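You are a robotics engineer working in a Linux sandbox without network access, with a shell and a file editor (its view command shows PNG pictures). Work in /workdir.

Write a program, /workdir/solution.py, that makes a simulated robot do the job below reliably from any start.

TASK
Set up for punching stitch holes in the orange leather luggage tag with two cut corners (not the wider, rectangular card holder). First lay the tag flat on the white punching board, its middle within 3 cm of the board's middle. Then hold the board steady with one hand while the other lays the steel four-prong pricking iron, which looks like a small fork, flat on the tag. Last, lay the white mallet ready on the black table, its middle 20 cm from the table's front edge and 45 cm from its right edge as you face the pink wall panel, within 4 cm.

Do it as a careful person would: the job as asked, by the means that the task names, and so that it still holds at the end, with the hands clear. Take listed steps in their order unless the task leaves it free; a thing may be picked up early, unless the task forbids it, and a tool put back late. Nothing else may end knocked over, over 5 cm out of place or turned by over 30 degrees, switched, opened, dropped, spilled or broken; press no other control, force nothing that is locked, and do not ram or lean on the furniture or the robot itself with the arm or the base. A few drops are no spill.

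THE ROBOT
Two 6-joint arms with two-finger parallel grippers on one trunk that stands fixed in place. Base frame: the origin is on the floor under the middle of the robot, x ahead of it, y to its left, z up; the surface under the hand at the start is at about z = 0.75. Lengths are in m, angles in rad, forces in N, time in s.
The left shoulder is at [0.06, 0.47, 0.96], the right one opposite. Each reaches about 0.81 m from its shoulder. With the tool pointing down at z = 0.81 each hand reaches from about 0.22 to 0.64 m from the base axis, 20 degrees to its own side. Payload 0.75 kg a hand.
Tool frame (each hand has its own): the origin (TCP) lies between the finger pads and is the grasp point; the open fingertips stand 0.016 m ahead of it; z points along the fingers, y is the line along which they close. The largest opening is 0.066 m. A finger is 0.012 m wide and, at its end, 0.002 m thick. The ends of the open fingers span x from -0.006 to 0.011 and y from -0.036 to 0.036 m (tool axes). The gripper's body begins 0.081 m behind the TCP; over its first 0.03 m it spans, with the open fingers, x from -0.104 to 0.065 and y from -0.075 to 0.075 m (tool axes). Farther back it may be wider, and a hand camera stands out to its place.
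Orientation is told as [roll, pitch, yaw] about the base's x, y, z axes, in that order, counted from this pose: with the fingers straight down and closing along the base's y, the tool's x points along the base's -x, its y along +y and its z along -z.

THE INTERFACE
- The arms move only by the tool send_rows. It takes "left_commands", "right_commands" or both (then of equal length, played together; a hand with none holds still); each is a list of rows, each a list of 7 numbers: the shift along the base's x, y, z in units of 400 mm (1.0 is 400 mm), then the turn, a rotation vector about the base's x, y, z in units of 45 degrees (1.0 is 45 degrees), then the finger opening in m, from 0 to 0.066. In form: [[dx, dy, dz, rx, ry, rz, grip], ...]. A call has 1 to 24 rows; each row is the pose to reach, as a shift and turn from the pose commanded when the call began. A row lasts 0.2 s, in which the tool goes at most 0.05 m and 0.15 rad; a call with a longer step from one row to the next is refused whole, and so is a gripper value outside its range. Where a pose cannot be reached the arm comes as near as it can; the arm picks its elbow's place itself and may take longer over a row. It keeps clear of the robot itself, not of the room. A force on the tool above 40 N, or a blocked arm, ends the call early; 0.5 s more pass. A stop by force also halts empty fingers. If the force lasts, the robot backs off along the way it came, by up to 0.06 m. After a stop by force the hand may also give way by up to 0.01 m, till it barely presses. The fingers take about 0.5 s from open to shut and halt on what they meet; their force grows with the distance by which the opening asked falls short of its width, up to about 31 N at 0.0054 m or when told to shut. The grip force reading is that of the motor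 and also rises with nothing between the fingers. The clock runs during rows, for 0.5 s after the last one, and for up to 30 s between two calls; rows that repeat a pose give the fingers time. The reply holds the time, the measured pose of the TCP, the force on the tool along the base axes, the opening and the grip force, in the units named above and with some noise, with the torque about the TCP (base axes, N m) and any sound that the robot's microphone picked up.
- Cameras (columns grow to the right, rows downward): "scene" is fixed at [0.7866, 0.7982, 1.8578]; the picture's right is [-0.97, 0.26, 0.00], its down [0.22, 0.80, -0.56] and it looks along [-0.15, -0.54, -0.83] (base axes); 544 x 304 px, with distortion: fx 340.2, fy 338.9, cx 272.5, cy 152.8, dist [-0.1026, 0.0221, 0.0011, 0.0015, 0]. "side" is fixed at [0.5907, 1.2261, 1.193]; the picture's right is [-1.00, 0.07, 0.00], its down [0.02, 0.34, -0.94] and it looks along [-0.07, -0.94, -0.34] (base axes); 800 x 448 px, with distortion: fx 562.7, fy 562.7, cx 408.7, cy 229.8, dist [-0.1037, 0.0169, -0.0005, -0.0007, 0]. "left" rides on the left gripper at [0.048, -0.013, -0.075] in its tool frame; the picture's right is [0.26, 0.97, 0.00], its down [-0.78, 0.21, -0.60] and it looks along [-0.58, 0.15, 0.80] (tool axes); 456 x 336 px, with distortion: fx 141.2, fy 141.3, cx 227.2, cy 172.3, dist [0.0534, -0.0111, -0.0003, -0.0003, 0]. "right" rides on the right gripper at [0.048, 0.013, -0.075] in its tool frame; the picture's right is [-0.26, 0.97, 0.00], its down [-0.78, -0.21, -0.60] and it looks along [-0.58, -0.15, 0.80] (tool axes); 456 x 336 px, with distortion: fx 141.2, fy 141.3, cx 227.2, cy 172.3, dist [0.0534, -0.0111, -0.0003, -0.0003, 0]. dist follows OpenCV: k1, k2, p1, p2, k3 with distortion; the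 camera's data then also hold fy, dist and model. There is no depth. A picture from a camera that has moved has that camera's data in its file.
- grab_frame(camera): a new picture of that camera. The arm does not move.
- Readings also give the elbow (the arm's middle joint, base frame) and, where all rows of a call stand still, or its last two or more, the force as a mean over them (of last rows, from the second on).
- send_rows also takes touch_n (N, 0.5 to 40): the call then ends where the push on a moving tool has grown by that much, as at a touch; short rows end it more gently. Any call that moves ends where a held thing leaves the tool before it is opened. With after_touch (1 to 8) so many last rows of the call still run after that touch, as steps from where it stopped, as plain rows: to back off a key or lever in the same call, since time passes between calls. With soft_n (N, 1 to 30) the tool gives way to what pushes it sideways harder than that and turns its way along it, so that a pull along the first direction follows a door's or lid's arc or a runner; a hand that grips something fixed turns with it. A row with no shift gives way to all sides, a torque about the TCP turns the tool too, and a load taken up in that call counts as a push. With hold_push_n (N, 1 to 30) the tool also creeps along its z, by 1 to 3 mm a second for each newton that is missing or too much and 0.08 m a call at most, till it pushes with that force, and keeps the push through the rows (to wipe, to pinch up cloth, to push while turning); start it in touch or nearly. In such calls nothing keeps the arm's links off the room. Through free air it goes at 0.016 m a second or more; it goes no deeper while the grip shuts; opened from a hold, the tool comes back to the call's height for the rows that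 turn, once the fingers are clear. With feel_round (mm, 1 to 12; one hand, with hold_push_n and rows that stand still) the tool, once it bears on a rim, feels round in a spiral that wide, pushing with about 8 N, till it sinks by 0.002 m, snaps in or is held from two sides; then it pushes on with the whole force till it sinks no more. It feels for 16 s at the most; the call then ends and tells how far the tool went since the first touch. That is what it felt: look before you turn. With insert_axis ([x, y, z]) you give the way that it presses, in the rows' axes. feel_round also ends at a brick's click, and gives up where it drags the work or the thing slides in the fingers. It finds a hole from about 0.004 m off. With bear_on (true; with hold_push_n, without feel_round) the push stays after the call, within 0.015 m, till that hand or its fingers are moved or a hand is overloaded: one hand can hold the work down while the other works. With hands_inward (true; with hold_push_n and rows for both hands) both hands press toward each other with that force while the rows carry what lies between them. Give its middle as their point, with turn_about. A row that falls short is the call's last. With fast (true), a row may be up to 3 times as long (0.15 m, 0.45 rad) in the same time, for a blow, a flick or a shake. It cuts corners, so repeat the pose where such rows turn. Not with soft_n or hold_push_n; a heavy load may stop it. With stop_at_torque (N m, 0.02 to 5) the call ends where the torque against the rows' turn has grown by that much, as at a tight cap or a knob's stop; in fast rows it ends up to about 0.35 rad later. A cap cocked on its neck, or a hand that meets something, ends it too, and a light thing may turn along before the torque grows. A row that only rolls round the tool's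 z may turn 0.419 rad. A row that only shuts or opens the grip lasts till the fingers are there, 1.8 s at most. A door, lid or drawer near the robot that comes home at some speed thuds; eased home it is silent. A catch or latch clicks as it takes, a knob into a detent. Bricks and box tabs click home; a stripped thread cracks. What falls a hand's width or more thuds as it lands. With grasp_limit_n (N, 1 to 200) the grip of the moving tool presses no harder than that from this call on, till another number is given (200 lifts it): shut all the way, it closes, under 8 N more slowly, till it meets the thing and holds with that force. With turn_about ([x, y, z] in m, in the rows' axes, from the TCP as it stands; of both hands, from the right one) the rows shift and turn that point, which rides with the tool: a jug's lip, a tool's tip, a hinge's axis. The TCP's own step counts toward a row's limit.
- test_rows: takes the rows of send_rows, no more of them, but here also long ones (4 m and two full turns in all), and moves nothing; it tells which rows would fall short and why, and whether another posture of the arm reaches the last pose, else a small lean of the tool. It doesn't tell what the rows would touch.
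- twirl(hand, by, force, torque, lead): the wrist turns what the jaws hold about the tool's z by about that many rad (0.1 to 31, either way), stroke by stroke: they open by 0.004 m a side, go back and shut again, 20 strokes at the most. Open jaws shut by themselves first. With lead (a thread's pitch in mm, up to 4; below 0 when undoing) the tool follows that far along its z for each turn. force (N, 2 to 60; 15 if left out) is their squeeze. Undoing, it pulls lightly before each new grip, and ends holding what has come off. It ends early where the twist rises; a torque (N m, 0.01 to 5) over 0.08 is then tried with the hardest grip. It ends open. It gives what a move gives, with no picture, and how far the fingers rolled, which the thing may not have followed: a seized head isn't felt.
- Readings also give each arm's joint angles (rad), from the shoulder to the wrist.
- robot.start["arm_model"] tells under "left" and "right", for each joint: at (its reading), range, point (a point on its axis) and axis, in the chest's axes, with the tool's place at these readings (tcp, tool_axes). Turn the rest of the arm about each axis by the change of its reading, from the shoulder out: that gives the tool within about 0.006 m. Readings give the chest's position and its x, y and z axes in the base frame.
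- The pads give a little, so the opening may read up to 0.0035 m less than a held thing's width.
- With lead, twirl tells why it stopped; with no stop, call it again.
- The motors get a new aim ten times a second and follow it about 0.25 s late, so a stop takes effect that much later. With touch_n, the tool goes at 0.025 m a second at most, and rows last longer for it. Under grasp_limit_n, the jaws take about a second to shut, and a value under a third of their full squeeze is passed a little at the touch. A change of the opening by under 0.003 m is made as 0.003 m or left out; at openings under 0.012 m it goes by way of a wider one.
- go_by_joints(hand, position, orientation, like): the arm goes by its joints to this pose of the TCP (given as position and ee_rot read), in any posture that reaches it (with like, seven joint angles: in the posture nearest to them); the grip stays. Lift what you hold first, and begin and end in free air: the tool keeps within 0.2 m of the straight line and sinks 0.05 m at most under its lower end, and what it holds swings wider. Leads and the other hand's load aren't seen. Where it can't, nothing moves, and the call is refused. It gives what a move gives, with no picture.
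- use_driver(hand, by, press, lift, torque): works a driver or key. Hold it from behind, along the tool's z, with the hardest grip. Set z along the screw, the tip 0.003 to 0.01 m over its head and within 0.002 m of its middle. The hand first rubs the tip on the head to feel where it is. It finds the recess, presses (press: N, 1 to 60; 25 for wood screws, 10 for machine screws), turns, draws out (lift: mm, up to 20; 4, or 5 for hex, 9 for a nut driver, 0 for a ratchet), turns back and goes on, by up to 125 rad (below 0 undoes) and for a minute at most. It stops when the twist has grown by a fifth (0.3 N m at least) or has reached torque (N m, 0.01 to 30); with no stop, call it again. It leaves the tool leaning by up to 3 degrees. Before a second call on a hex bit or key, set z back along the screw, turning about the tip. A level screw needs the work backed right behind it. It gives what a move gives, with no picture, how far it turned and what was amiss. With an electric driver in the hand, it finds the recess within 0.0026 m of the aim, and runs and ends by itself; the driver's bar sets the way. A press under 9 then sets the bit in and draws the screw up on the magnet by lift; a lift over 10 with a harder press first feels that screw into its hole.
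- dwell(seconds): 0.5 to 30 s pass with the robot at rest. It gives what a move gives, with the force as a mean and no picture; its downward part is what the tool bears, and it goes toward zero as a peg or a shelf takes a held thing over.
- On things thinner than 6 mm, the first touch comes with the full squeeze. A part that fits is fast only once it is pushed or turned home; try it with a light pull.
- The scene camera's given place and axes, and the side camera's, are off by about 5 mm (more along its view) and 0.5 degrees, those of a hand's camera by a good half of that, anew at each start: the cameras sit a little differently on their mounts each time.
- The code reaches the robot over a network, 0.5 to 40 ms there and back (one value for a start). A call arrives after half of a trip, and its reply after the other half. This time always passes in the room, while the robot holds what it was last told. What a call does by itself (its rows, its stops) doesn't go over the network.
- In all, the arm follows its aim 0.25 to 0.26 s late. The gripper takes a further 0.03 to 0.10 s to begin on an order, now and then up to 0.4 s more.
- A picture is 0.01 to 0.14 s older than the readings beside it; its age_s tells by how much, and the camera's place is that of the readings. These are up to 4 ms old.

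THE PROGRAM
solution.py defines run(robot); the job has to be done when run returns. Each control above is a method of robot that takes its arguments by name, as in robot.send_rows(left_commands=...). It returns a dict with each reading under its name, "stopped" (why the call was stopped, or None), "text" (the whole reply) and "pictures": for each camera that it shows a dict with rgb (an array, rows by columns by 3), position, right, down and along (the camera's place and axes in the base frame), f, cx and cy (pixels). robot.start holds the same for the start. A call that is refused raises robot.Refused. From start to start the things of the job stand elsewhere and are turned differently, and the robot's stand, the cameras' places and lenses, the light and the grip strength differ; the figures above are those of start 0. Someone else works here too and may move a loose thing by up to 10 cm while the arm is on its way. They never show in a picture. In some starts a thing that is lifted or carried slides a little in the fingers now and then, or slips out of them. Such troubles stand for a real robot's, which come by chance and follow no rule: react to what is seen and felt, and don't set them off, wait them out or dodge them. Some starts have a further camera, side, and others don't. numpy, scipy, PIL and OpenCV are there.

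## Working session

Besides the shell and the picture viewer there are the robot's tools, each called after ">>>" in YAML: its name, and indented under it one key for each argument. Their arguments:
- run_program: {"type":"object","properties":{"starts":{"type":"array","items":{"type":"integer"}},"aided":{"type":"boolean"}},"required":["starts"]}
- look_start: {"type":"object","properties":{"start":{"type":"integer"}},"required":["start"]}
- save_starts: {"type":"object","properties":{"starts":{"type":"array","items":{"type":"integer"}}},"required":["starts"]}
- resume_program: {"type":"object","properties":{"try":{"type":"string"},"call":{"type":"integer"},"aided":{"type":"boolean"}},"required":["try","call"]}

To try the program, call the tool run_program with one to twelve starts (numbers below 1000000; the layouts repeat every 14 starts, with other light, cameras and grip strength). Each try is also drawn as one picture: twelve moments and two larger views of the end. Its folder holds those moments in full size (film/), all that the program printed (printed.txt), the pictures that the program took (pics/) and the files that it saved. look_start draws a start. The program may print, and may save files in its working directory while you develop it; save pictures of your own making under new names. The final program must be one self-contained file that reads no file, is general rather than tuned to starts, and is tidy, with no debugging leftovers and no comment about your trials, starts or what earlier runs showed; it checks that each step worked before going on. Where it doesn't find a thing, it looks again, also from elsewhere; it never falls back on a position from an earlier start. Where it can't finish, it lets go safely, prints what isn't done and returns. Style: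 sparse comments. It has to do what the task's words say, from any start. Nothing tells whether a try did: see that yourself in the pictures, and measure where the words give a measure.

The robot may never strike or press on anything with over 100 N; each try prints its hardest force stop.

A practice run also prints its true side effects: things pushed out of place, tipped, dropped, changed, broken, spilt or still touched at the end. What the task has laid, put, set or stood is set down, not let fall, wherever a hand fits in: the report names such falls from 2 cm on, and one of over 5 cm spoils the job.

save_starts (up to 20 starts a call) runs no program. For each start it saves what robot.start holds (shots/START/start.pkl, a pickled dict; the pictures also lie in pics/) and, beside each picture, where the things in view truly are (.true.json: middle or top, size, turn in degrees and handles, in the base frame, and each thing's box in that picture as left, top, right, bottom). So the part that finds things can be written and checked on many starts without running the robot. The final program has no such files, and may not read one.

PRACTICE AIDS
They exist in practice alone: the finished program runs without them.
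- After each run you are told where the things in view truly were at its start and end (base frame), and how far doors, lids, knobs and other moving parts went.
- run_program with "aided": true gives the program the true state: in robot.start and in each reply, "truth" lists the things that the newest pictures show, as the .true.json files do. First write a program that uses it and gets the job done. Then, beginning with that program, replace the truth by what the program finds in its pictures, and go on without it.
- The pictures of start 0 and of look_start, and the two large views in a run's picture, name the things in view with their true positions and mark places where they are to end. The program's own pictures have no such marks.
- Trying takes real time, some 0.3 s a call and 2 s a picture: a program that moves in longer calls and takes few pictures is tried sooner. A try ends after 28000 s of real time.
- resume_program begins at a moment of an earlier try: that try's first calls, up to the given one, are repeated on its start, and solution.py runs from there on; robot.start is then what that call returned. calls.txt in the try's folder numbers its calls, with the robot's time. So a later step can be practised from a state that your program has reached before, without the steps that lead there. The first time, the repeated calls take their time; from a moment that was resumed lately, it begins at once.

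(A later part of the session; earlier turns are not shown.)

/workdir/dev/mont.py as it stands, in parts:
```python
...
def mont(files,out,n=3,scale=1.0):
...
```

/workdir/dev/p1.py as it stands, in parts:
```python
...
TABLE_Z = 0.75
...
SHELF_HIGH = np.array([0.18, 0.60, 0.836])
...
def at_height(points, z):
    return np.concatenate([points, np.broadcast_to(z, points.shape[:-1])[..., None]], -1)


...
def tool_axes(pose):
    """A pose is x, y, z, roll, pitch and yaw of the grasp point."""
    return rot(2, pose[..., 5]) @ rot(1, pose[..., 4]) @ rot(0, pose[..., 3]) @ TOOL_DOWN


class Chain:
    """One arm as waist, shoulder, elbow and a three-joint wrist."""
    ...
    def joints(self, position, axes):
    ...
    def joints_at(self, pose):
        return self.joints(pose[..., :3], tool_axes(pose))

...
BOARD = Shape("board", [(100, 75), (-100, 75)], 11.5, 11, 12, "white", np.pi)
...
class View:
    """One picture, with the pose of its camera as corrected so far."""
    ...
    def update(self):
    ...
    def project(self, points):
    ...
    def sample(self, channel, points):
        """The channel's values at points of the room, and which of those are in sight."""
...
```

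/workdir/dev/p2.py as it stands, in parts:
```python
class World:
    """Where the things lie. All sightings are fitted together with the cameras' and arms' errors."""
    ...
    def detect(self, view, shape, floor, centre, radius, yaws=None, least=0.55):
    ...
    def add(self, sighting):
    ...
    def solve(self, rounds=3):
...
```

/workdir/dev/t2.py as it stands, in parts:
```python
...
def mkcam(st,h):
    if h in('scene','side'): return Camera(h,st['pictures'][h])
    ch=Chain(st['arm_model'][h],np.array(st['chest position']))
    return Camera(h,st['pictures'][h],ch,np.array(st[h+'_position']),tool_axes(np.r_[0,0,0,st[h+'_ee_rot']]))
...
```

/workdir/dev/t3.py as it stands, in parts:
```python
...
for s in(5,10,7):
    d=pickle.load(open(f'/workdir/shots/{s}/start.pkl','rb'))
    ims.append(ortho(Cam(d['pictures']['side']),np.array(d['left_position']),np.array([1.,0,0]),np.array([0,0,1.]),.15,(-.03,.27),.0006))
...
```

```bash
cd /workdir && cat dev/p2.py dev/p3.py dev/x1.py dev/rec.py
```

```text
class World:
    """Where the things lie. All sightings are fitted together with the cameras' and arms' errors."""

    def __init__(self, cameras):
        self.cameras = cameras
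        self.sightings = []
        self.place = {}         # sightings of a thing that has not moved share one array
        self.settled = set()

    def forget(self, shape):
        """The thing may have moved, so its next sighting starts afresh."""
        self.settled.discard(shape)

    def detect(self, view, shape, floor, centre, radius, yaws=None, least=0.55):
        rough = view.camera.chain and view.camera.fits < 3
        reaches = (7, 4, 3) if shape is BOARD and rough else (3, 2)
        best = None
        for score, place in candidates(view, shape, floor, centre, radius, yaws, least):
            sighting = Sighting(view, shape, place, floor)
            sighting.refine(reaches)
            sighting.score = score * sighting.support
            if (sighting.support >= 0.7 and sighting.visible >= 0.85 * least and sighting.score > 0.3
                    and (best is None or sighting.score > best.score)):
                best = sighting
        return best

    def add(self, sighting):
        shape, camera = sighting.shape, sighting.view.camera
        known = self.place.get(shape)
        slack = 0.012 if camera.fits >= 3 else 0.04
        if (shape in self.settled and np.linalg.norm(known[:2] - sighting.place[:2]) < slack
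                and abs(wrap(known[2] - sighting.place[2], shape.period)) < 0.05 + 3 * slack):
            if abs(wrap(known[2] - sighting.place[2])) > np.pi / 2:
                sighting.index = (sighting.index + len(shape.points) // 2) % len(shape.points)
            sighting.place = known
        self.place[shape] = sighting.place
        self.settled.add(shape)
        self.sightings.append(sighting)
        camera.fits += shape is BOARD

    def solve(self, rounds=3):
        blocks = {}
        for camera in self.cameras.values():
            blocks[id(camera.error)] = (camera.error, camera.sigma)
        for s in self.sightings:
            blocks[id(s.view.play)] = (s.view.play, View.PLAY)
            blocks[id(s.place)] = (s.place, np.full(3, np.inf))
        ends = np.cumsum([len(value) for value, _ in blocks.values()])
        slots = {key: np.arange(end - len(blocks[key][0]), end) for key, end in zip(blocks, ends)}
        stiffness = np.concatenate([sigma for _, sigma in blocks.values()]) ** -2.0
        for _ in range(rounds):
            normal = np.diag(stiffness + 100.0)
            gradient = stiffness * np.concatenate([value for value, _ in blocks.values()])
            for s in self.sightings:
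                r, by_place, by_camera = s.residuals(s.place)
                jac = np.c_[by_place, by_camera, by_camera[:, :6]]
                # Neighbouring edge points share their errors, so they count less than singly.
                w = 0.3 / (1 + (r / max(2.0, 2 * np.median(np.abs(r)))) ** 2)
                index = np.r_[slots[id(s.place)], slots[id(s.view.camera.error)], slots[id(s.view.play)]]
                normal[np.ix_(index, index)] += jac.T * w @ jac
                gradient[index] += jac.T @ (w * r)
            step = np.linalg.solve(normal, -gradient)
            for key, (value, _) in blocks.items():
                value += step[slots[key]]
            for s in self.sightings:
                s.view.update()


# ---------------------------------------------------------------- moving

class Arm:
    """One arm. Poses are true ones; the readings are corrected by the camera's joint offsets."""

    # Spheres (x, y, z, radius) in tool axes; a finger's y counts from its pad.
    FINGER = np.array([(0, 0.001, 0.010, 0.006), (0, 0.005, -0.006, 0.012), (0, 0.011, -0.026, 0.019),
                       (0, 0.017, -0.047, 0.025), (0, 0.019, -0.075, 0.026)])
    BODY = np.array([(0, 0.03, -0.085, 0.025), (0, -0.03, -0.085, 0.025), (0.05, 0.012, -0.081, 0.017),
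                     (0.05, -0.012, -0.081, 0.017), (-0.012, 0, -0.125, 0.045), (-0.085, 0, -0.118, 0.035),
                     (0, 0, -0.165, 0.042), (0, 0, -0.2, 0.04)])
    LOW = np.array([-1.6, -0.6, 0.50, -1.7, 0.3, -2.85])
    HIGH = np.array([1.6, 1.3, 2.65, 1.7, 2.1, 2.85])

    def __init__(self, robot, name):
        start = robot.start
        self.robot, self.name = robot, name
        self.side = 1 if name == "left" else -1
        self.chain = Chain(start["arm_model"][name], np.array(start["chest position"]))
        self.take(start)
        self.camera = Camera(name, start["pictures"][name], self.chain, self.reading[:3], tool_axes(self.reading))
        self.opening = OPEN
        self.home = np.array([0.34, 0.41 * self.side, 0.99, 0, 0, 0])

    def take(self, reply):
        self.reading = np.r_[reply[self.name + "_position"], reply[self.name + "_ee_rot"]]
        self.force = np.array(reply[self.name + "_contact_force"])
        self.gap = reply[self.name + "_finger_gap"]
        self.stopped = reply["stopped"]

    @property
    def joints(self):
        return self.chain.joints_at(self.reading) + self.camera.error[:6]

    @property
    def pose(self):
        return self.chain.pose(self.joints)

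    def spheres(self, q, opening):
        """Centres and radii of spheres that cover the hand and forearm."""
        position, axes, _, points = self.chain.forward(q)
        finger = self.FINGER + [0, opening / 2, 0, 0]
        hand = np.vstack([finger, finger * [1, -1, 1, 1], self.BODY])
        centres = position[..., None, :] + hand[:, :3] @ np.swapaxes(axes, -1, -2)
        share = np.array([0.15, 0.3, 0.5, 0.75])[:, None]
        forearm = points[3][..., None, :] * (1 - share) + points[2][..., None, :] * share
        return np.concatenate([centres, forearm], -2), np.r_[hand[:, 3], [0.038] * 4]

    def within_limits(self, q):
        return ((q > self.LOW) & (q < self.HIGH)).all(-1)

    def send(self, q_path, opening=None, **options):
        """Play a path of joint values. Rows count from where the hand is, so its lag carries over."""
        if opening is not None:
            self.opening = opening
        poses = self.chain.pose(np.asarray(q_path) - self.camera.error[:6])
        origin = self.reading
        for first in range(0, len(poses), 20):
            part = poses[first:first + 20]
            turns = Rotation.from_matrix(tool_axes(part) @ tool_axes(origin).T).as_rotvec()
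            rows = np.c_[(part[:, :3] - origin[:3]) / 0.4, turns / (np.pi / 4), [self.opening] * len(part)]
            self.take(self.robot.send_rows(**{self.name + "_commands": rows.tolist()}, **options))
            if self.stopped:
                return False
            origin = part[-1]
        return True

    def play(self, q_path, step=0.035, **options):
        """Follow a finely drawn path, easing in and out, at up to step metres a row."""
        position, axes = self.chain.forward(q_path)[:2]
        turns = Rotation.from_matrix(axes[1:] @ np.swapaxes(axes[:-1], 1, 2)).magnitude()
        rows = np.r_[0, np.cumsum(np.maximum(norm(np.diff(position, axis=0)) / step,
                                             turns / min(0.13, 6 * step)) + 1e-9)]
        n = int(np.ceil(rows[-1])) + (2 if rows[-1] > 2 else 0)
        pace = np.minimum(np.minimum(np.arange(n), np.arange(n)[::-1]) + 1, 3) / 3
        pace = np.r_[pace[:n // 2], np.ones(max(0, int(np.ceil(rows[-1] - pace.sum())))), pace[n // 2:]]
        marks = np.cumsum(pace) / pace.sum() * rows[-1]
        return self.send(np.stack([np.interp(marks, rows, joint) for joint in q_path.T], -1), **options)

    def line(self, target, start=None):
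        """Joint path of a straight move."""
        start = self.pose if start is None else start
        change = np.r_[target[:5] - start[:5], wrap(target[5] - start[5])]
        return self.chain.joints_at(start + np.linspace(0, 1, 12)[:, None] * change)

    def slide(self, target, step=0.02, **options):
        return self.play(self.line(target), step, **options)

    def shift(self, dz, step=0.02, **options):
        return self.slide(self.pose + [0, 0, dz, 0, 0, 0], step, **options)

    def set_opening(self, opening, **options):
        return self.send([self.joints] * 3, opening, **options)

def board_views(arm, board, count):
    rng=np.random.default_rng(0); n=3000
    poses=np.c_[board[0]+rng.uniform(-.2,.15,n),board[1]+arm.side*rng.uniform(-.08,.3,n),rng.uniform(.88,1.03,n),rng.uniform(-.4,.4,n),rng.uniform(-.6,.3,n),rng.uniform(-np.pi,np.pi,n)]
    q=arm.chain.joints_at(poses); c,r=arm.spheres(q,OPEN)
    ok=arm.within_limits(q)&(q[:,2]>.7)&(q[:,4]>.5)&(abs(q[:,5])<2.4)&((box_distance(c-(SHELF_LOW+SHELF_HIGH)/2,(SHELF_HIGH-SHELF_LOW)/2)-r).min(1)>.05)
    A=tool_axes(poses); cam=poses[:,:3]+A@arm.camera.mount
    loc=(at_height(to_world(board,BOARD.corners),TABLE_Z)[None]-cam[:,None])@(A@arm.camera.mount_axes)
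    u=loc[...,0]/np.maximum(loc[...,2],1e-3); v=loc[...,1]/np.maximum(loc[...,2],1e-3)
    ok&=((abs(u)<1.25)&(v>-1.1)&(v<-.25)).sum(1)>=4
    q=q[ok]; dbg('views',len(q))
    f=q*[2,1,1,1.5,1.5,.6]
    ch=[np.argmax(norm(f-f.mean(0)))]
    while len(ch)<count: ch.append(np.argmax(norm(f[:,None]-f[ch]).min(1)))
    q=q[ch]; return q[np.argsort(q[:,5]*arm.side)]
def run(robot):
    st=robot.start
    arms={h:Arm(robot,h) for h in('left','right')}
    cams={h:arms[h].camera if h in arms else Camera(h,p) for h,p in st['pictures'].items()}
    W=World(cams)
    def snap(h): return View(cams[h],robot.grab_frame(camera=h)['pictures'][h],arms[h].gap if h in arms else 0)
    def go(a,q): return a.play(np.linspace(a.joints,q,30))
    for a in arms.values(): go(a,a.chain.joints_at(a.home))
    sg=W.detect(snap('scene'),BOARD,TABLE_Z,np.array([.4,0]),.3); W.add(sg); W.solve()
    if 'side' in cams: snap('side')
    for a in arms.values():
        for q in board_views(a,W.place[BOARD],6):
            go(a,q); sg=W.detect(snap(a.name),BOARD,TABLE_Z,W.place[BOARD][:2],.12)
            if sg: W.add(sg); W.solve()
            dbg(a.name,q.round(2),sg and (sg.visible,sg.support),a.stopped)
        for p in([.42,.36*a.side,1.0,0,0,-1.57*a.side],[.40,.25*a.side,1.0,0,-.1,1.57*a.side],[.45,.33*a.side,.93,0,-.2,1.57*a.side],[.36,.25*a.side,1.02,0,0,0]):
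            go(a,a.chain.joints_at(np.array(p))); v=snap(a.name)
        if a.side>0: go(a,a.chain.joints_at(a.home))
    a=arms['right']
    sg=W.detect(v,TAG,TABLE_Z,np.array([.36,-.22]),.22); P=sg.place; dbg('tag',P)
    g=np.array([P[0],P[1],.766,0,0,P[2]])
    def settle(t):
        for i in range(3):
            e=t-a.pose; dbg('  err',e,a.force)
            if norm(e[:2])<.0015 and norm(e[3:])<.008: break
            t2=t.copy(); t2[2]=min(t[2],a.pose[2]); a.slide(t2)
    go(a,a.chain.joints_at(g+[0,0,.1,0,0,0])); a.slide(g+[0,0,.05,0,0,0]); settle(g+[0,0,.05,0,0,0])
    sg=W.detect(snap('right'),TAG,TABLE_Z,P[:2],.03); P=sg.place; dbg('tag',P)
    g=np.array([P[0],P[1],.766,0,0,P[2]])
    a.slide(g+[0,0,.015,0,0,0]); settle(g+[0,0,.015,0,0,0])
    a.slide(g+[0,0,-.015,0,0,0],.004,touch_n=4); dbg('touch',a.pose,a.force,a.stopped); snap('right')
    a.send([a.joints]*2); dbg('still',a.pose,a.force)
    for i in range(3): a.shift(-.002); dbg('down',a.pose,a.force)
    a.set_opening(0.0,grasp_limit_n=12); dbg('grip',a.gap,a.pose,a.force,a.stopped); snap('right')
    for i in range(5): a.shift(.012); dbg('up',a.gap,a.pose,a.force,a.stopped)
    snap('right');snap('side')
    a.shift(-.02); dbg('down',a.gap,a.pose,a.force,a.stopped)
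    a.slide(g+[0,0,-.015,0,0,0],.004,touch_n=3); dbg('touch',a.pose,a.force,a.stopped)
    a.set_opening(OPEN); dbg('open',a.gap,a.pose,a.force,a.stopped)
    a.shift(.06); dbg('up',a.gap,a.pose,a.force,a.stopped); snap('right')


# ======== dev recorder
import pickle as _pk, traceback as _tb
class _Rec:
    def __init__(s, robot):
        s._r=robot; s.start=robot.start; s.Refused=robot.Refused; s.log=[]; s.t=0
    def __getattr__(s,n):
        def f(**k):
            try: r=getattr(s._r,n)(**k)
            except s._r.Refused as e:
                s.log.append((n,k,e)); raise
            s.t=r.get('time',s.t)
            s.log.append((n,k,r)); return r
        return f
_run=run
_LOG=[]
def dbg(*a):
    _LOG.append('%3d %5.1f '%(len(_R.log),_R.t)+' '.join(np.array2string(x,precision=4,suppress_small=True,max_line_width=200) if isinstance(x,np.ndarray) else ('%.4f'%x if isinstance(x,float) else str(x)) for x in a))
def run(robot):
    global _R
    _R=_Rec(robot)
    try: _run(_R)
    except Exception:
        dbg(_tb.format_exc()); raise
    finally:
        _pk.dump((robot.start,_R.log),open('rec.pkl','wb')); open('dbg.txt','w').write('\n'.join(_LOG)+'\n')
```

```bash
cd /workdir && ls; ls runs runs/004 runs/004/* | head -60; cat dev/t2.py dev/mont.py; cat shots/0/pics/*scene*.true.json | head -c 3000
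```

```text
dev
pics
runs
shots
solution.py
start0
runs:
002_start0
003_start1
003_start2
003_start3
003_start5
004_start0
004_start6
import sys; sys.path.insert(0,'/workdir/dev')
exec(open('/workdir/dev/p1.py').read()+open('/workdir/dev/p2.py').read())
import pickle,mont,time
np.set_printoptions(suppress=True,linewidth=170)
def mkcam(st,h):
    if h in('scene','side'): return Camera(h,st['pictures'][h])
    ch=Chain(st['arm_model'][h],np.array(st['chest position']))
    return Camera(h,st['pictures'][h],ch,np.array(st[h+'_position']),tool_axes(np.r_[0,0,0,st[h+'_ee_rot']]))
NM={BOARD:'punching board',TAG:'leather luggage tag',IRON:'four-prong pricking iron',MALLET:'mallet'}
def err(shape,place,T):
    t=T[NM[shape]]; return np.r_[(place[:2]-t['centre'][:2])*1e3,np.degrees(wrap(place[2]-np.radians(t['yaw']),shape.period))].round(1)
if __name__=='__main__':
  for s in(1,2,3,5):
    st,log=pickle.load(open(f'/workdir/runs/003_start{s}/log.pkl','rb'))
    T={t['name']:t for t in st['truth'] if 'centre' in t}
    res=[]
    for part in(0,1):
        W=World({h:mkcam(st,h) for h in st['pictures']})
        t0=time.time(); miss=[]
        v=View(W.cameras['scene'],st['pictures']['scene'])
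        sg=W.detect(v,BOARD,TABLE_Z,np.array([.4,0]),.3)
        if sg: W.add(sg)
        else: miss.append('scene')
        views=[]
        for i,(h,p,R,r,f) in enumerate(log):
            if i%2!=part: continue
            v=View(W.cameras[h],f['pictures'][h]); views.append(v)
            sg=W.detect(v,BOARD,TABLE_Z,np.array(T['punching board']['centre'][:2]),.12)
            if sg: W.add(sg); W.solve()
            else: miss.append(i)
        t1=time.time()
        n={}
        for v in views:
            for sh in(TAG,IRON,MALLET):
                sg=W.detect(v,sh,TABLE_Z,np.array([.4,-.2 if sh is TAG else .22]),.27)
                if sg:
                    e=err(sh,sg.place,T); n.setdefault(sh.name,[]).append((v.camera.name[0],int(np.hypot(*e[:2])),round(float(sg.score),2),round(float(sg.support),2)))
                    if np.hypot(*e[:2])<15: W.add(sg)
        W.solve(5)
        print(s,part,'miss',miss,'t %.1f %.1f'%(t1-t0,time.time()-t1),'epochs',len({id(x.place) for x in W.sightings}),[err(k,p,T) for k,p in W.place.items()])
        if part==0:
            for k in n: print('    ',k,n[k])
        for h in('left','right'): e=W.cameras[h].error; print('   ',h,np.degrees(e[:6]).round(1),(e[6:9]*1e3).round(1),np.degrees(e[9:12]).round(1),e[12].round(2),'play',np.degrees(np.std([x.view.play for x in W.sightings if x.view.camera.name==h],0)).round(2))
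        res.append(W)
    for h,sg in(('left',1),('right',-1)):
        o=[]
        for W in res:
            c=W.cameras[h]; q=c.chain.joints(np.array([.33,.2*sg,.765]),TOOL_DOWN); o.append(c.chain.forward(q+c.error[:6])[:2])
        print('   diff',h,((o[0][0]-o[1][0])*1e3).round(1),np.degrees(Rotation.from_matrix(o[0][1]@o[1][1].T).as_rotvec()).round(1))
import sys,cv2,numpy as np,os
def mont(files,out,n=3,scale=1.0):
    ims=[]
    for f in files:
        im=cv2.imread(f) if isinstance(f,str) else f
        if ims: im=cv2.resize(im,(ims[0].shape[1],ims[0].shape[0]))
        elif scale!=1: im=cv2.resize(im,None,fx=scale,fy=scale,interpolation=cv2.INTER_CUBIC if scale>1 else cv2.INTER_AREA)
        im=im.copy()
        if isinstance(f,str): cv2.putText(im,os.path.basename(f)[:-4],(3,14),0,0.5,(0,255,0),1)
        ims.append(im)
    while len(ims)%n: ims.append(np.zeros_like(ims[0]))
    cv2.imwrite(out,np.vstack([np.hstack(ims[i:i+n]) for i in range(0,len(ims),n)]))
if __name__=='__main__':
    mont(sys.argv[3:],'/tmp/m.png',int(sys.argv[1]),float(sys.argv[2]))
{"time_s": 0.0, "things": [{"name": "leather luggage tag", "centre": [0.329, -0.167, 0.751], "size": [0.095, 0.05, 0.003], "yaw": 0.0, "tilt": 0, "foot_top_z": [0.75, 0.753], "box": [305, 91, 328, 102]}, {"name": "punching board", "top": [0.416, 0.014, 0.761], "size": [0.14, 0.19], "yaw": 96.0}, {"name": "punching board", "centre": [0.416, 0.014, 0.756], "size": [0.2, 0.15, 0.012], "yaw": -174.0, "tilt": 0, "foot_top_z": [0.75, 0.762], "box": [281, 111, 340, 152]}, {"name": "four-prong pricking iron", "centre": [0.373, 0.188, 0.752], "size": [0.105, 0.014, 0.005], "yaw": -24.0, "tilt": 0, "foot_top_z": [0.75, 0.755], "box": [322, 161, 348, 166]}, {"name": "mallet", "centre": [0.59, 0.178, 0.757], "size": [0.145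, 0.051, 0.017], "yaw": 31.0, "tilt": 2, "foot_top_z": [0.746, 0.767], "box": [267, 157, 299, 186]}, {"name": "black work table", "top": [0.71, 0.008, 0.75], "size": [1.18, 0.84], "yaw": -90.0}, {"name": "pencil", "centre": [0.774, -0.088, 0.754], "size": [0.176, 0.008, 0.007], "yaw": -176.0, "tilt": 0, "foot_top_z": [0.75, 0.757], "box": [200, 124, 241, 136]}]}ls: cannot access 'runs/004': No such file or directory
ls: cannot access 'runs/004/*': No such file or directory
```

View /workdir/start0/pics/000_side.png

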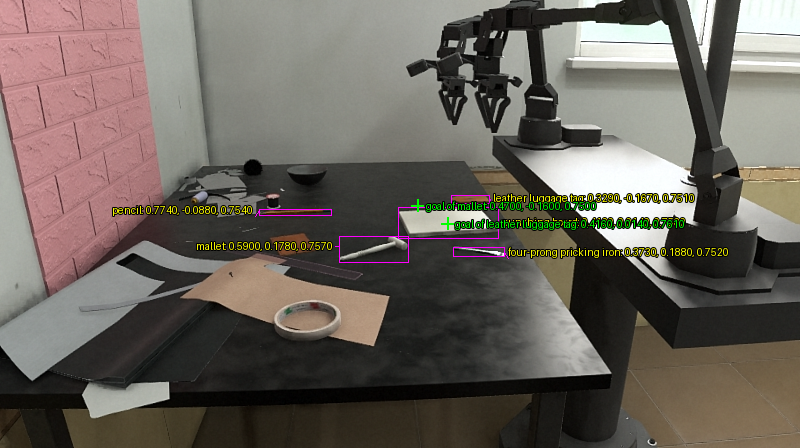

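View /workdir/start0/pics/000_scene.png

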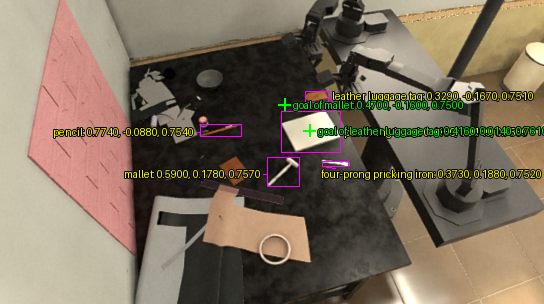

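```bash
cd /workdir && cat > dev/ld.py <<'E'
import pickle,sys,cv2,numpy as np
def load(run):
    return pickle.load(open(f'/workdir/runs/{run}/rec.pkl','rb'))
def frames(log):
    out=[]; gap={'left':.066,'right':.066}
    for i,(n,k,r) in enumerate(log):
        if isinstance(r,dict):
            for h in gap:
                if h+'_finger_gap' in r: gap[h]=r[h+'_finger_gap']
            if n=='grab_frame': h=k['camera']; out.append((i,h,r['pictures'][h],gap.get(h,0)))
    return out
E
python3 - <<'E'
import sys; sys.path.insert(0,'dev')
from ld import *; import mont
st,log=load('004_start0'); fr=frames(log)
print([(i,h) for i,h,_,_ in fr])
ims=[np.ascontiguousarray(p['rgb'][...,::-1]) for i,h,p,g in fr if h in('left','right')]
mont.mont(ims[6:10]+ims[16:20],'/tmp/m.png',4,0.9)
E
```

```text
[(2, 'scene'), (3, 'side'), (5, 'left'), (7, 'left'), (9, 'left'), (11, 'left'), (13, 'left'), (15, 'left'), (17, 'left'), (20, 'left'), (22, 'left'), (24, 'left'), (27, 'right'), (29, 'right'), (31, 'right'), (33, 'right'), (35, 'right'), (37, 'right'), (39, 'right'), (42, 'right'), (44, 'right'), (46, 'right'), (52, 'right'), (56, 'right'), (62, 'right'), (68, 'right'), (69, 'side'), (74, 'right')]
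```

View /tmp/m.png

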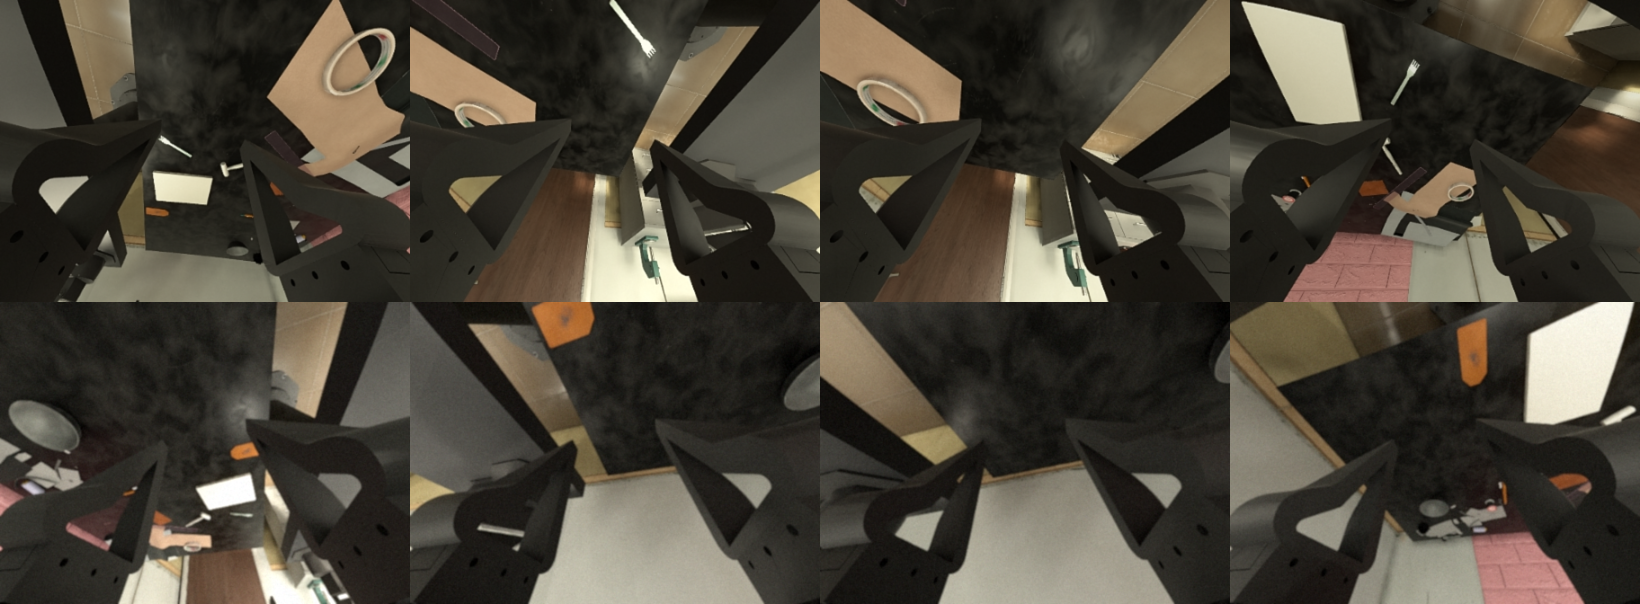

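```bash
cd /workdir && cat > dev/t4.py <<'E'
import sys; sys.path.insert(0,'/workdir/dev')
from t2 import *
from ld import *
import json,glob
def truth(s):
    T={}
    for f in glob.glob(f'/workdir/shots/{s%14}/pics/*.true.json'):
        for t in json.load(open(f))['things']:
            T[t['name']+('' if 'centre' in t else '_top')]=t
    return T
def world(run,upto=50):
    st,log=load(run); fr=frames(log)
    W=World({h:mkcam(st,h) for h in st['pictures']}); views=[]
    for i,h,p,g in fr:
        if i>upto: break
        v=View(W.cameras[h],p,g); v.rgb=p['rgb']; views.append(v)
        c=W.place[BOARD][:2] if BOARD in W.place else np.array([.4,0])
        sg=W.detect(v,BOARD,TABLE_Z,c,.12 if BOARD in W.place else .3)
        if sg: W.add(sg); W.solve()
    for v in views: v.update()
    return W,views
def top(v,x=(.0,.8),y=(-.8,.8),cell=.004):
    g=np.stack(np.meshgrid(np.arange(x[1],x[0],-cell),np.arange(y[1],y[0],-cell),indexing='ij'),-1)
    P=at_height(g,TABLE_Z); px,_=v.project(P); _,seen=v.sample('dark',P)
    im=cv2.remap(np.ascontiguousarray(v.rgb[...,::-1]),px[...,0].astype('f'),px[...,1].astype('f'),cv2.INTER_LINEAR)
    im=(255*(im/255.)**.6).astype(np.uint8)
    im[~seen]=(90,0,0); return im
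if __name__=='__main__':
    ims=[]
    for s in(0,6):
        W,views=world(f'004_start{s}'); T=truth(s); t=T['black work table_top']['top']; print(t)
        hv=[v for v in views if v.camera.chain]
        for v in [v for v in views if not v.camera.chain][:2]+[hv[6],hv[9],hv[16],hv[17],hv[18],hv[19]]:
            im=top(v)
            for xx in np.arange(t[0]-.44,.8,.05):
                for yy in(t[1]-.618,t[1]+.602): cv2.circle(im,(int((.8-yy)/.004),int((.8-xx)/.004)),1,(0,0,255),-1)
            for yy in np.arange(t[1]-.618,.6,.05): cv2.circle(im,(int((.8-yy)/.004),int((.8-t[0]+.44)/.004)),1,(0,0,255),-1)
            ims.append(im)
    mont.mont(ims,'/tmp/m.png',4)
E
python3 dev/t4.py
```

```text
[0.71, 0.008, 0.75]
[0.61, 0.008, 0.75]
```

View /tmp/m.png

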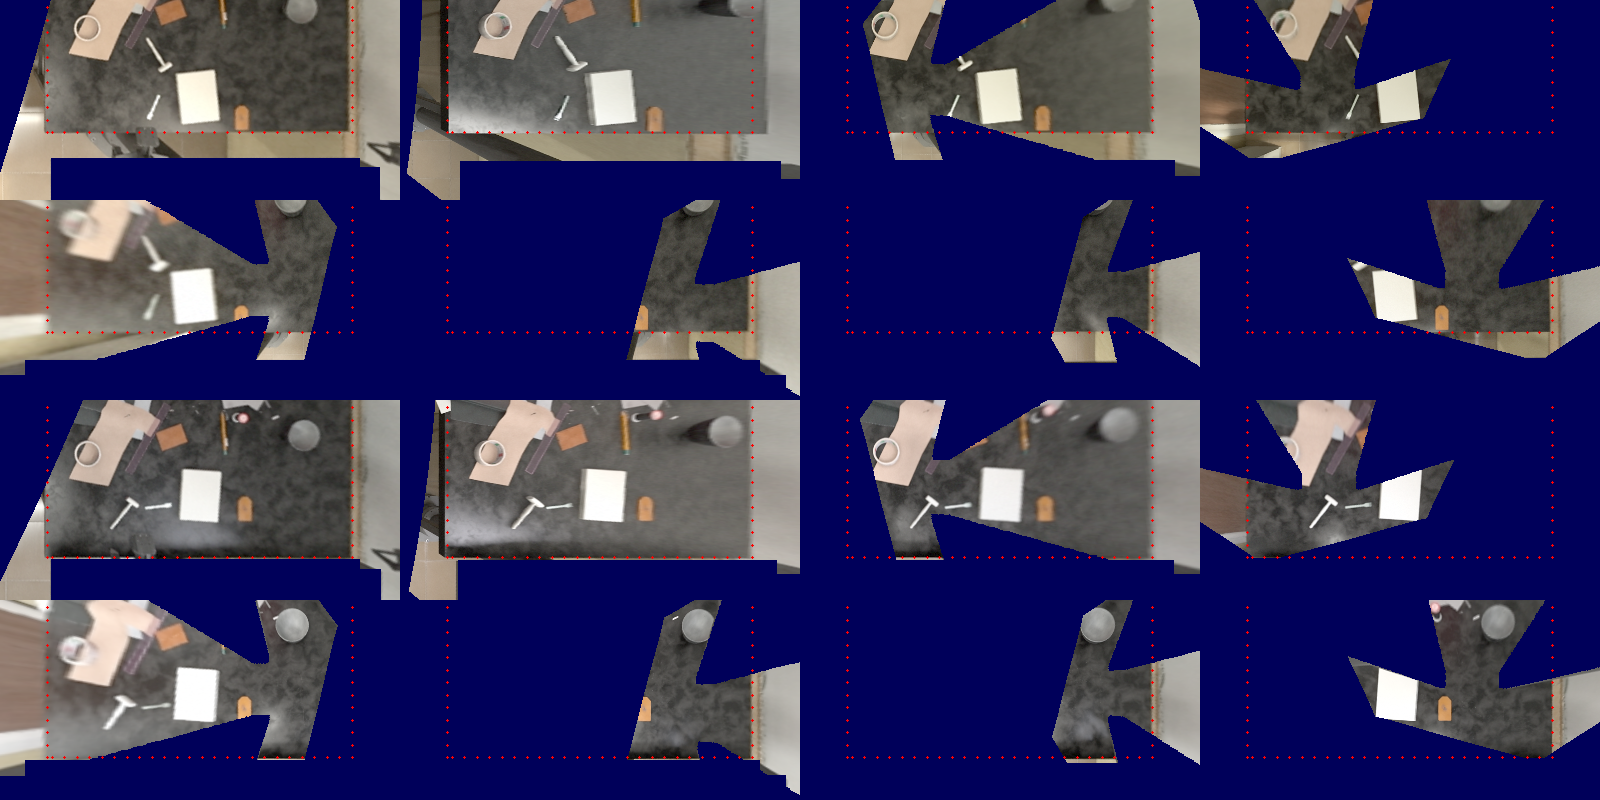

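```bash
cd /workdir && cat > dev/t5.py <<'E'
import sys; sys.path.insert(0,'/workdir/dev')
from t4 import *
ims=[]
for s in range(20):
    st=pickle.load(open(f'/workdir/shots/{s}/start.pkl','rb')); T=truth(s); t=T['black work table_top']['top']
    c=mkcam(st,'scene'); v=View(c,st['pictures']['scene']); v.rgb=st['pictures']['scene']['rgb']
    SHELF_HIGH[0]=-.2
    im=top(v,(-.05,1.3),(-.8,.8),.005)
    for xx in np.arange(t[0]-.44,t[0]+.44,.08):
        for yy in(t[1]-.618,t[1]+.602): cv2.circle(im,(int((.8-yy)/.005),int((1.3-xx)/.005)),1,(0,0,255),-1)
    for yy in np.arange(t[1]-.618,.6,.08):
        for xx in(t[0]-.44,t[0]+.44): cv2.circle(im,(int((.8-yy)/.005),int((1.3-xx)/.005)),1,(0,0,255),-1)
    cv2.putText(im,f'{s} {t[0]-.44:.2f}',(3,14),0,.5,(0,255,0),1)
    ims.append(im); print(s,t,T['black work table_top']['size'],np.round(st['pictures']['scene']['position'],2),'side' in st['pictures'])
mont.mont(ims,'/tmp/m.png',5)
E
python3 dev/t5.py
```

```text
0 [0.71, 0.008, 0.75] [1.18, 0.84] [0.79 0.8  1.86] True
1 [0.61, 0.008, 0.75] [1.18, 0.84] [0.63 1.03 1.59] True
2 [0.66, -0.042, 0.75] [1.18, 0.84] [0.55 1.29 1.75] True
3 [0.61, 0.058, 0.75] [1.18, 0.84] [0.07 1.1  1.99] True
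4 [0.61, 0.008, 0.75] [1.18, 0.84] [0.69 1.1  1.49] True
5 [0.66, -0.042, 0.75] [1.18, 0.84] [0.95 0.9  1.63] True
6 [0.61, 0.008, 0.75] [1.18, 0.84] [0.82 0.77 1.81] True
7 [0.71, 0.008, 0.75] [1.18, 0.84] [0.98 0.76 1.84] True
8 [0.66, 0.008, 0.75] [1.18, 0.84] [0.58 1.16 2.02] True
9 [0.61, 0.058, 0.75] [1.18, 0.84] [0.83 1.1  1.5 ] True
10 [0.61, -0.042, 0.75] [1.18, 0.84] [0.93 0.69 1.81] True
11 [0.61, 0.058, 0.75] [1.18, 0.84] [0.56 1.13 1.53] True
12 [0.66, 0.008, 0.75] [1.18, 0.84] [0.81 0.78 1.83] True
13 [0.56, 0.008, 0.75] [1.18, 0.84] [0.2  0.97 1.62] True
14 [0.71, 0.008, 0.75] [1.18, 0.84] [1.02 0.76 1.82] True
15 [0.61, 0.008, 0.75] [1.18, 0.84] [0.63 0.9  1.75] True
16 [0.66, -0.042, 0.75] [1.18, 0.84] [0.7  0.98 1.57] True
17 [0.61, 0.058, 0.75] [1.18, 0.84] [-0.25  0.64  1.65] True
18 [0.61, 0.008, 0.75] [1.18, 0.84] [0.87 0.88 2.2 ] True
19 [0.66, -0.042, 0.75] [1.18, 0.84] [0.97 0.93 1.58] True
```

View /tmp/m.png

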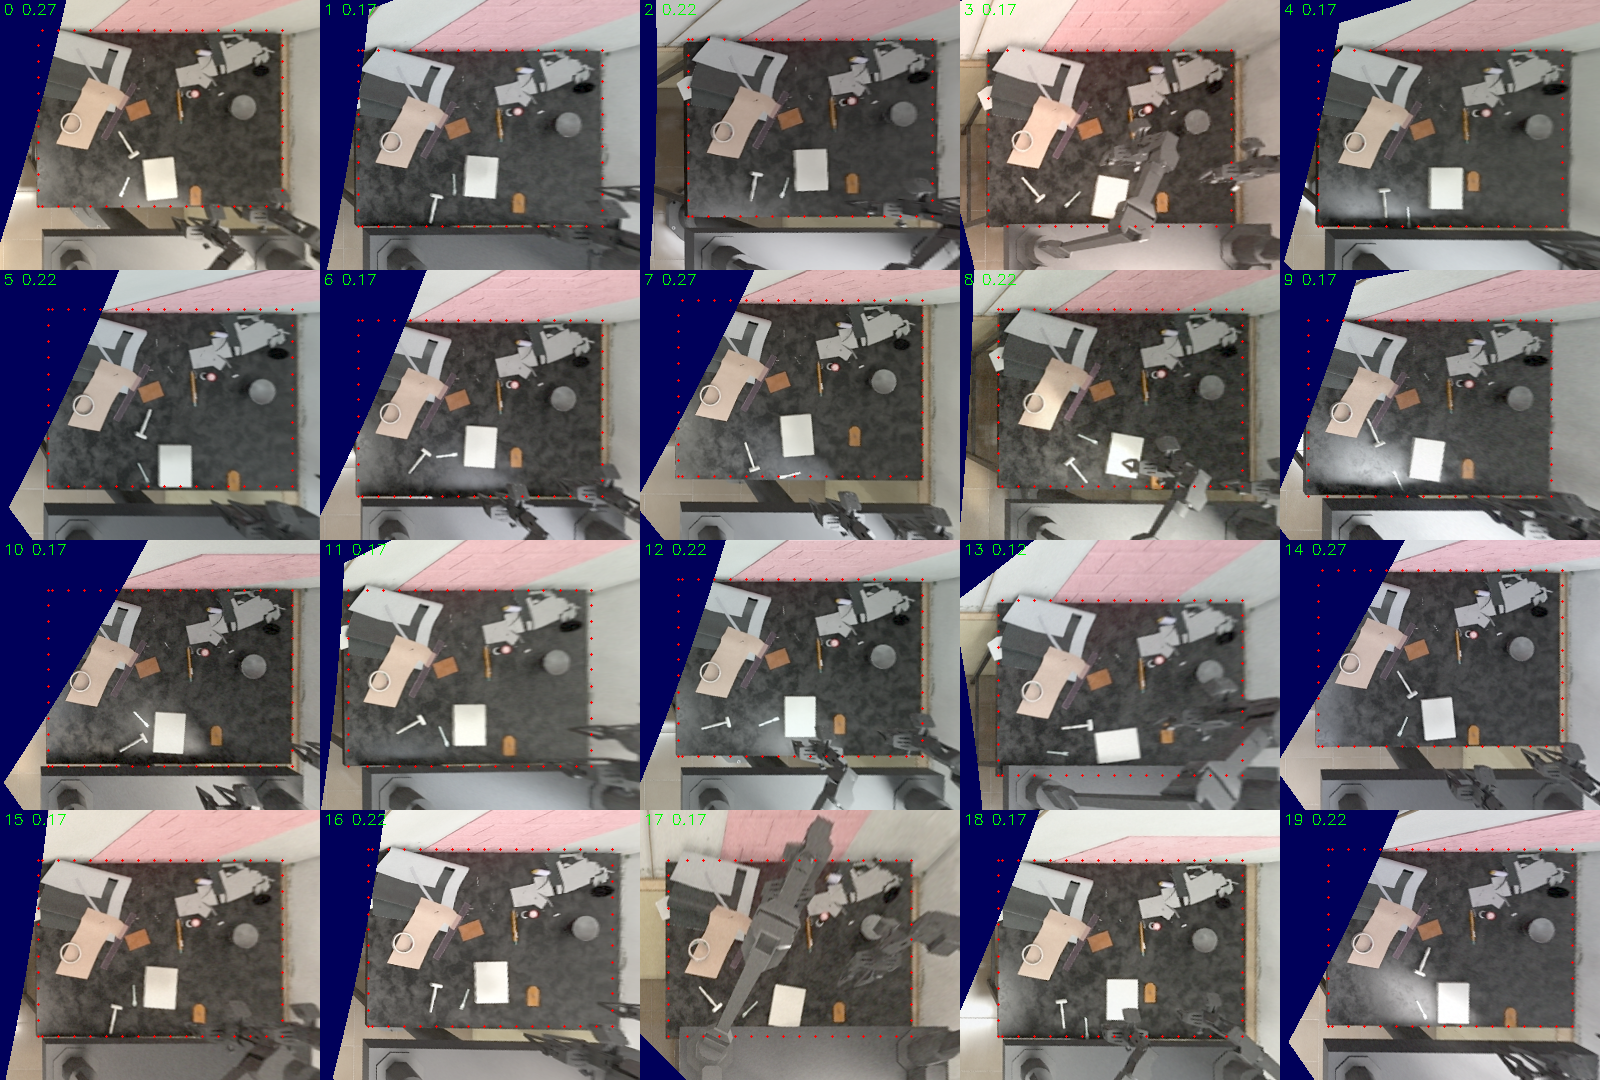

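```bash
cd /workdir && cat > dev/fr3.py <<'E'
import sys; sys.path.insert(0,'/workdir/dev')
from t2 import *
from ld import *
def track(run):
    st,log=load(run); out={}
    for h in('left','right'):
        ch=Chain(st['arm_model'][h],np.array(st['chest position']))
        p=np.array(st[h+'_position']); R=tool_axes(np.r_[0,0,0,st[h+'_ee_rot']]); qm=ch.joints(p,R); rec=[]
        for i,(n,k,r) in enumerate(log):
            if n!='send_rows' or h+'_commands' not in k: continue
            rows=np.array(k[h+'_commands'])
            P=p+rows[:,:3]*.4; RR=Rotation.from_rotvec(rows[:,3:6]*np.pi/4).as_matrix()@R
            qc=np.vstack([ch.joints(p,R),ch.joints(P,RR)])
            p,R=P[-1],RR[-1]
            q=ch.joints_at(np.r_[r[h+'_position'],r[h+'_ee_rot']])
            rec.append((i,qc,qm,q,r)); qm=q
            if r['stopped']: break
        out[h]=rec
    return st,out
if __name__=='__main__':
  for run in sys.argv[1:]:
    st,out=track(run)
    for h in out:
        print(run,h)
        for i,qc,q0,q,r in out[h]:
            print('%3d'%i,'q',q[1:3].round(2),'last',((qc[-1]-qc[max(0,len(qc)-3)])*1e3).round().astype(int),'moved',((q-q0)*1e3).round().astype(int),'lag',((qc[-1]-q)*1e3).round().astype(int))
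E
python3 dev/fr3.py 004_start0 004_start6
```

```text
004_start0 left
  0 q [-0.01  1.82] last [ 80 -67  90   0 -25  80] moved [ 717 -595  790  -13 -197  720] lag [ -3  -6  17  12 -23  -6]
  4 q [0.62 1.13] last [-61  34 -39  26 -12 -47] moved [-1151   624  -691   501  -257  -883] lag [ -3  16 -19   2   5  -9]
  6 q [0.07 1.86] last [ 52 -73  97 -22 -26  25] moved [ 406 -548  724 -181 -190  203] lag [  0 -10  13  10  -7 -13]
  8 q [0.32 1.53] last [-21  27 -33 -23   3 110] moved [-202  246 -322 -256   30 1131] lag [-15  10   1  35 -17 -32]
 10 q [0.05 1.82] last [ 67 -41  42 -76 -18   5] moved [ 468 -270  285 -530 -117   18] lag [ -7 -15  13  19 -25 -19]
 12 q [0.   1.88] last [ 34  -3   6 -21  40 157] moved [ 397  -45   63 -251  453 1789] lag [ -1 -28  35 -11 -45  25]
 14 q [0.74 0.78] last [ -38  141 -202   49   65   30] moved [ -189   743 -1099   236   371   154] lag [ -3 -25  55   2 -63  30]
 16 q [0.31 1.45] last [  18  -48   72   52  -21 -108] moved [ 168 -437  669  474 -210 -964] lag [ -2 -41  47  22 -59 -15]
 18 q [0.39 1.31] last [ -17   10  -16   -9   11 -270] moved [ -228    84  -144    75   123 -2649] lag [  5  18 -10 -12   4   2]
 19 q [0.42 1.26] last [  -9    1   -2   -3   -3 -136] moved [ -58   27  -43  -14   25 -814] lag [ 11   4   8 -23 -19   6]
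 21 q [0.5 1.4] last [ 43  23  34  29 -61  33] moved [ 167   83  137  109 -246  122] lag [ 12  12   6 -16 -15  12]
 23 q [0.28 1.44] last [-16 -20   4 -12  10 107] moved [-186 -226   42 -183  128 1432] lag [ -8 -14   4   5   3  -2]
 25 q [-0.01  1.82] last [ 88 -62  82   0 -26  89] moved [ 409 -290  373   -4 -100  427] lag [ -5 -14  19   9 -23  -8]
004_start0 right
  1 q [0.   1.82] last [-76 -75  86   0 -13 -76] moved [-546 -529  601   10  -73 -548] lag [ -1 -13  19 -10 -18   1]
 26 q [0.58 1.27] last [ 48  50 -49  15 -28 138] moved [ 592  576 -556  114 -347 1696] lag [ -9  12 -10  36 -12 -25]
 28 q [-0.26  2.25] last [ 21 -67  81 -44 -31 -61] moved [ 258 -838  983 -510 -362 -793] lag [  2   0   8   1 -11  -4]
 30 q [0.68 0.93] last [  34  152 -214   -9  133  -69] moved [  210   942 -1322   -44   811  -449] lag [  6  20 -30  -9  24   4]
 32 q [-0.1   2.01] last [-114 -103  141  125  -80 -139] moved [ -895  -782  1082   992  -578 -1103] lag [  0 -16  13 -12 -20   6]
 34 q [0.24 1.56] last [ 70  34 -42 -64   7 -19] moved [ 728  345 -443 -651   71 -247] lag [ 16   2  10 -40 -23  35]
 36 q [0.78 0.73] last [ -87   78 -120   84   99 -166] moved [ -539   534  -834   514   661 -1017] lag [  3 -31  58  -6 -58 -16]
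 38 q [0.3  1.47] last [-33 -61  90 -52 -20  55] moved [-278 -482  741 -405 -172  417] lag [  8 -40  39 -27 -46  19]
 40 q [0.39 1.31] last [ 18  10 -15   7  10 270] moved [ 240   95 -163  -80  142 2644] lag [-4 11  0 12 -2  3]
 41 q [0.42 1.26] last [ 10   1  -2   2  -3 136] moved [ 61  28 -44   5  27 818] lag [ -9  -3  20  23 -28  -1]
 43 q [0.5  1.41] last [-43  23  36 -30 -63 -31] moved [-165   76  149 -112 -249 -111] lag [-13  12  14  15 -27 -14]
 45 q [0.28 1.45] last [  16  -19    3   12   10 -108] moved [  187  -212    38   181   117 -1435] lag [  3 -21  11  -1   3  -6]
 47 q [0.48 1.63] last [ 46  49  32  -1 -86  45] moved [ 229  198  174   -4 -423  211] lag [ 1 22 -3 -1  0  2]
 48 q [0.62 1.66] last [ -1  38   0   0 -32   1] moved [   0  136   31   -6 -147   10] lag [ -4  31 -17   6  12  -3]
 49 q [0.62 1.66] last [-5  6 -8  7  9 -5] moved [-4  7  0  7  5  0] lag [ -5  29 -25   7  15  -8]
 50 q [0.63 1.65] last [-1  4 -7  1 -3 -6] moved [-2  7 -8  1  2 -2] lag [ -3  25 -24   6  10 -11]
 51 q [0.63 1.65] last [ 1 -1  2  0 -9 -3] moved [ 0  1 -2 -1  2 -6] lag [ -2  23 -20   7  -1  -9]
 53 q [0.7  1.65] last [ -5  55  10   1 -72   0] moved [ -7  66   4   7 -90  -9] lag [ -2  25 -11   1  -1   0]
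 54 q [0.7  1.67] last [ 1  2 10 -6 -2  9] moved [  0   0  17  -1 -12   1] lag [ -1  27 -17  -4   9   8]
 55 q [0.71 1.67] last [ 0 10 -1 -1 -8  1] moved [ 0  9  0 -8 -2 13] lag [  0  93 -24   0 -52   3]
004_start6 left
  0 q [-0.    1.83] last [ 96 -63  78   0 -17  96] moved [ 686 -439  539  -16 -102  689] lag [ -4  -8  14  14 -17  -9]
  4 q [0.43 1.44] last [ -61   46  -42  -26  -26 -165] moved [ -601   431  -381  -192  -262 -1633] lag [  5  11  -6 -26  -8  21]
  6 q [0.66 1.04] last [-43  19 -34  52   5  65] moved [-520  239 -405  622   44  830] lag [ -4  13 -21   5  12  -3]
  8 q [-0.08  1.98] last [ 61 -83 104 -33 -36  64] moved [ 574 -750  937 -334 -306  627] lag [ -6  -9  15  24 -16 -23]
 10 q [0.23 1.77] last [  8  32 -21 -61 -15 175] moved [  95  314 -206 -633 -152 1837] lag [-12   3   6  16 -53 -17]
 12 q [0.74 0.92] last [  51   99 -169    1  183   48] moved [ 249  508 -855    6  899  225] lag [ -2 -13  17   5 -33  12]
 14 q [0.03 1.86] last [  15 -110  144  -25  -52   66] moved [ 102 -708  940 -148 -330  431] lag [ -3 -32  31 -13 -48  13]
 16 q [0.25 1.49] last [   1   33  -49   93   24 -109] moved [  13  217 -368  674  163 -802] lag [-11  -4  22  25 -41 -17]
 18 q [0.38 1.33] last [ -21   11  -14   -2    7 -272] moved [ -233   138  -157    60   106 -2634] lag [ 2 11 -6 -8 -2 -1]
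 19 q [0.42 1.29] last [ -11    3   -4    1   -1 -138] moved [ -71   34  -39   10   15 -830] lag [  8   1   5 -19 -14   7]
 21 q [0.5 1.4] last [ 44  22  29  29 -48  32] moved [ 171   80  106  107 -183  127] lag [ 10   8  13 -11 -19   8]
 23 q [0.27 1.45] last [-16 -20   4 -12   9 107] moved [-188 -231   56 -181  111 1425] lag [ -6 -14   5   4   4   0]
 25 q [-0.02  1.82] last [ 88 -60  80   0 -24  90] moved [ 415 -286  367  -10  -91  435] lag [ -5 -12  17  15 -20 -12]
004_start6 right
  1 q [0.   1.82] last [-74 -71  87   0 -18 -74] moved [-539 -502  618    4 -114 -536] lag [ -2 -13  16  -5 -16  -3]
 26 q [0.56 1.12] last [ 53  45 -57 -10 -17 163] moved [ 685  562 -706 -184 -202 2093] lag [ -8  -4  18  22 -39 -13]
 28 q [-0.28  2.25] last [  9 -63  86 -12 -40 -96] moved [  117  -841  1132  -142  -535 -1279] lag [ -2  -7  13   0 -15 -11]
 30 q [0.65 0.95] last [  40  145 -202  -19  126  -53] moved [  256   932 -1301  -117   795  -366] lag [  4  13 -12 -10  13   5]
 32 q [-0.09  2.  ] last [-118  -98  135  130  -74 -146] moved [ -931  -742  1047  1013  -544 -1150] lag [  7 -16  10 -12 -20   9]
 34 q [0.23 1.56] last [ 71  32 -40 -64   4 -17] moved [ 759  322 -436 -658   55 -227] lag [ 16   2  16 -44 -33  40]
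 36 q [0.78 0.72] last [ -89   82 -126   84  102 -166] moved [-533  549 -842  499  656 -986] lag [ -1 -30  54  -4 -57 -23]
 38 q [0.3  1.46] last [-31 -61  91 -52 -21  55] moved [-261 -484  744 -415 -179  425] lag [  5 -46  43 -21 -46  12]
 40 q [0.38 1.3 ] last [ 19  10 -16   7  12 270] moved [ 246   85 -157  -81  148 2646] lag [-6 11 -1 12 -3  2]
 41 q [0.41 1.26] last [ 10   1  -2   3  -2 136] moved [ 61  30 -45  12  31 818] lag [-10  -4  18  21 -28  -4]
 43 q [0.49 1.41] last [-44  23  37 -30 -66 -32] moved [-170   78  146 -109 -258 -116] lag [-14   9  18  14 -27 -11]
 45 q [0.28 1.45] last [  16  -19    4   12   10 -107] moved [  186  -217    48   182   118 -1426] lag [  3 -23  13  -2  -1  -8]
 47 q [0.52 1.55] last [ 29  59  17  -1 -81  28] moved [ 147  242  102   -8 -398  128] lag [ 1 26 -5  0 -3  3]
 48 q [0.66 1.58] last [ -1  39  -2   1 -30   1] moved [   2  140   23    3 -143   12] lag [ -4  32 -19   2  12  -3]
 49 q [0.67 1.58] last [-5  4 -7  1 11 -5] moved [-7 10 -2  4 16 -2] lag [ -2  26 -24   0   6  -5]
 50 q [0.67 1.57] last [  2   1  -3  -2 -15  -3] moved [  0   3  -2   1  -8 -10] lag [ -1  25 -24  -4  -1   2]
 51 q [0.67 1.57] last [ 2  0  0 -3 -9  7] moved [  1   0   0  -6 -15   6] lag [  0  25 -24  -1   5   3]
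 53 q [0.74 1.57] last [  0  53   8   2 -55   2] moved [  0  66   0   5 -71   5] lag [  1  25 -14  -2   6   0]
 54 q [0.74 1.59] last [ 0  0 12 -2 -1 -3] moved [ 0  1 12 -1 -6  0] lag [  1  24 -15  -3  12  -3]
 55 q [0.77 1.59] last [ 0  9 -1  0 -8  0] moved [  0  31   5   0 -26  -6] lag [  1  61 -20  -3 -27   1]
```

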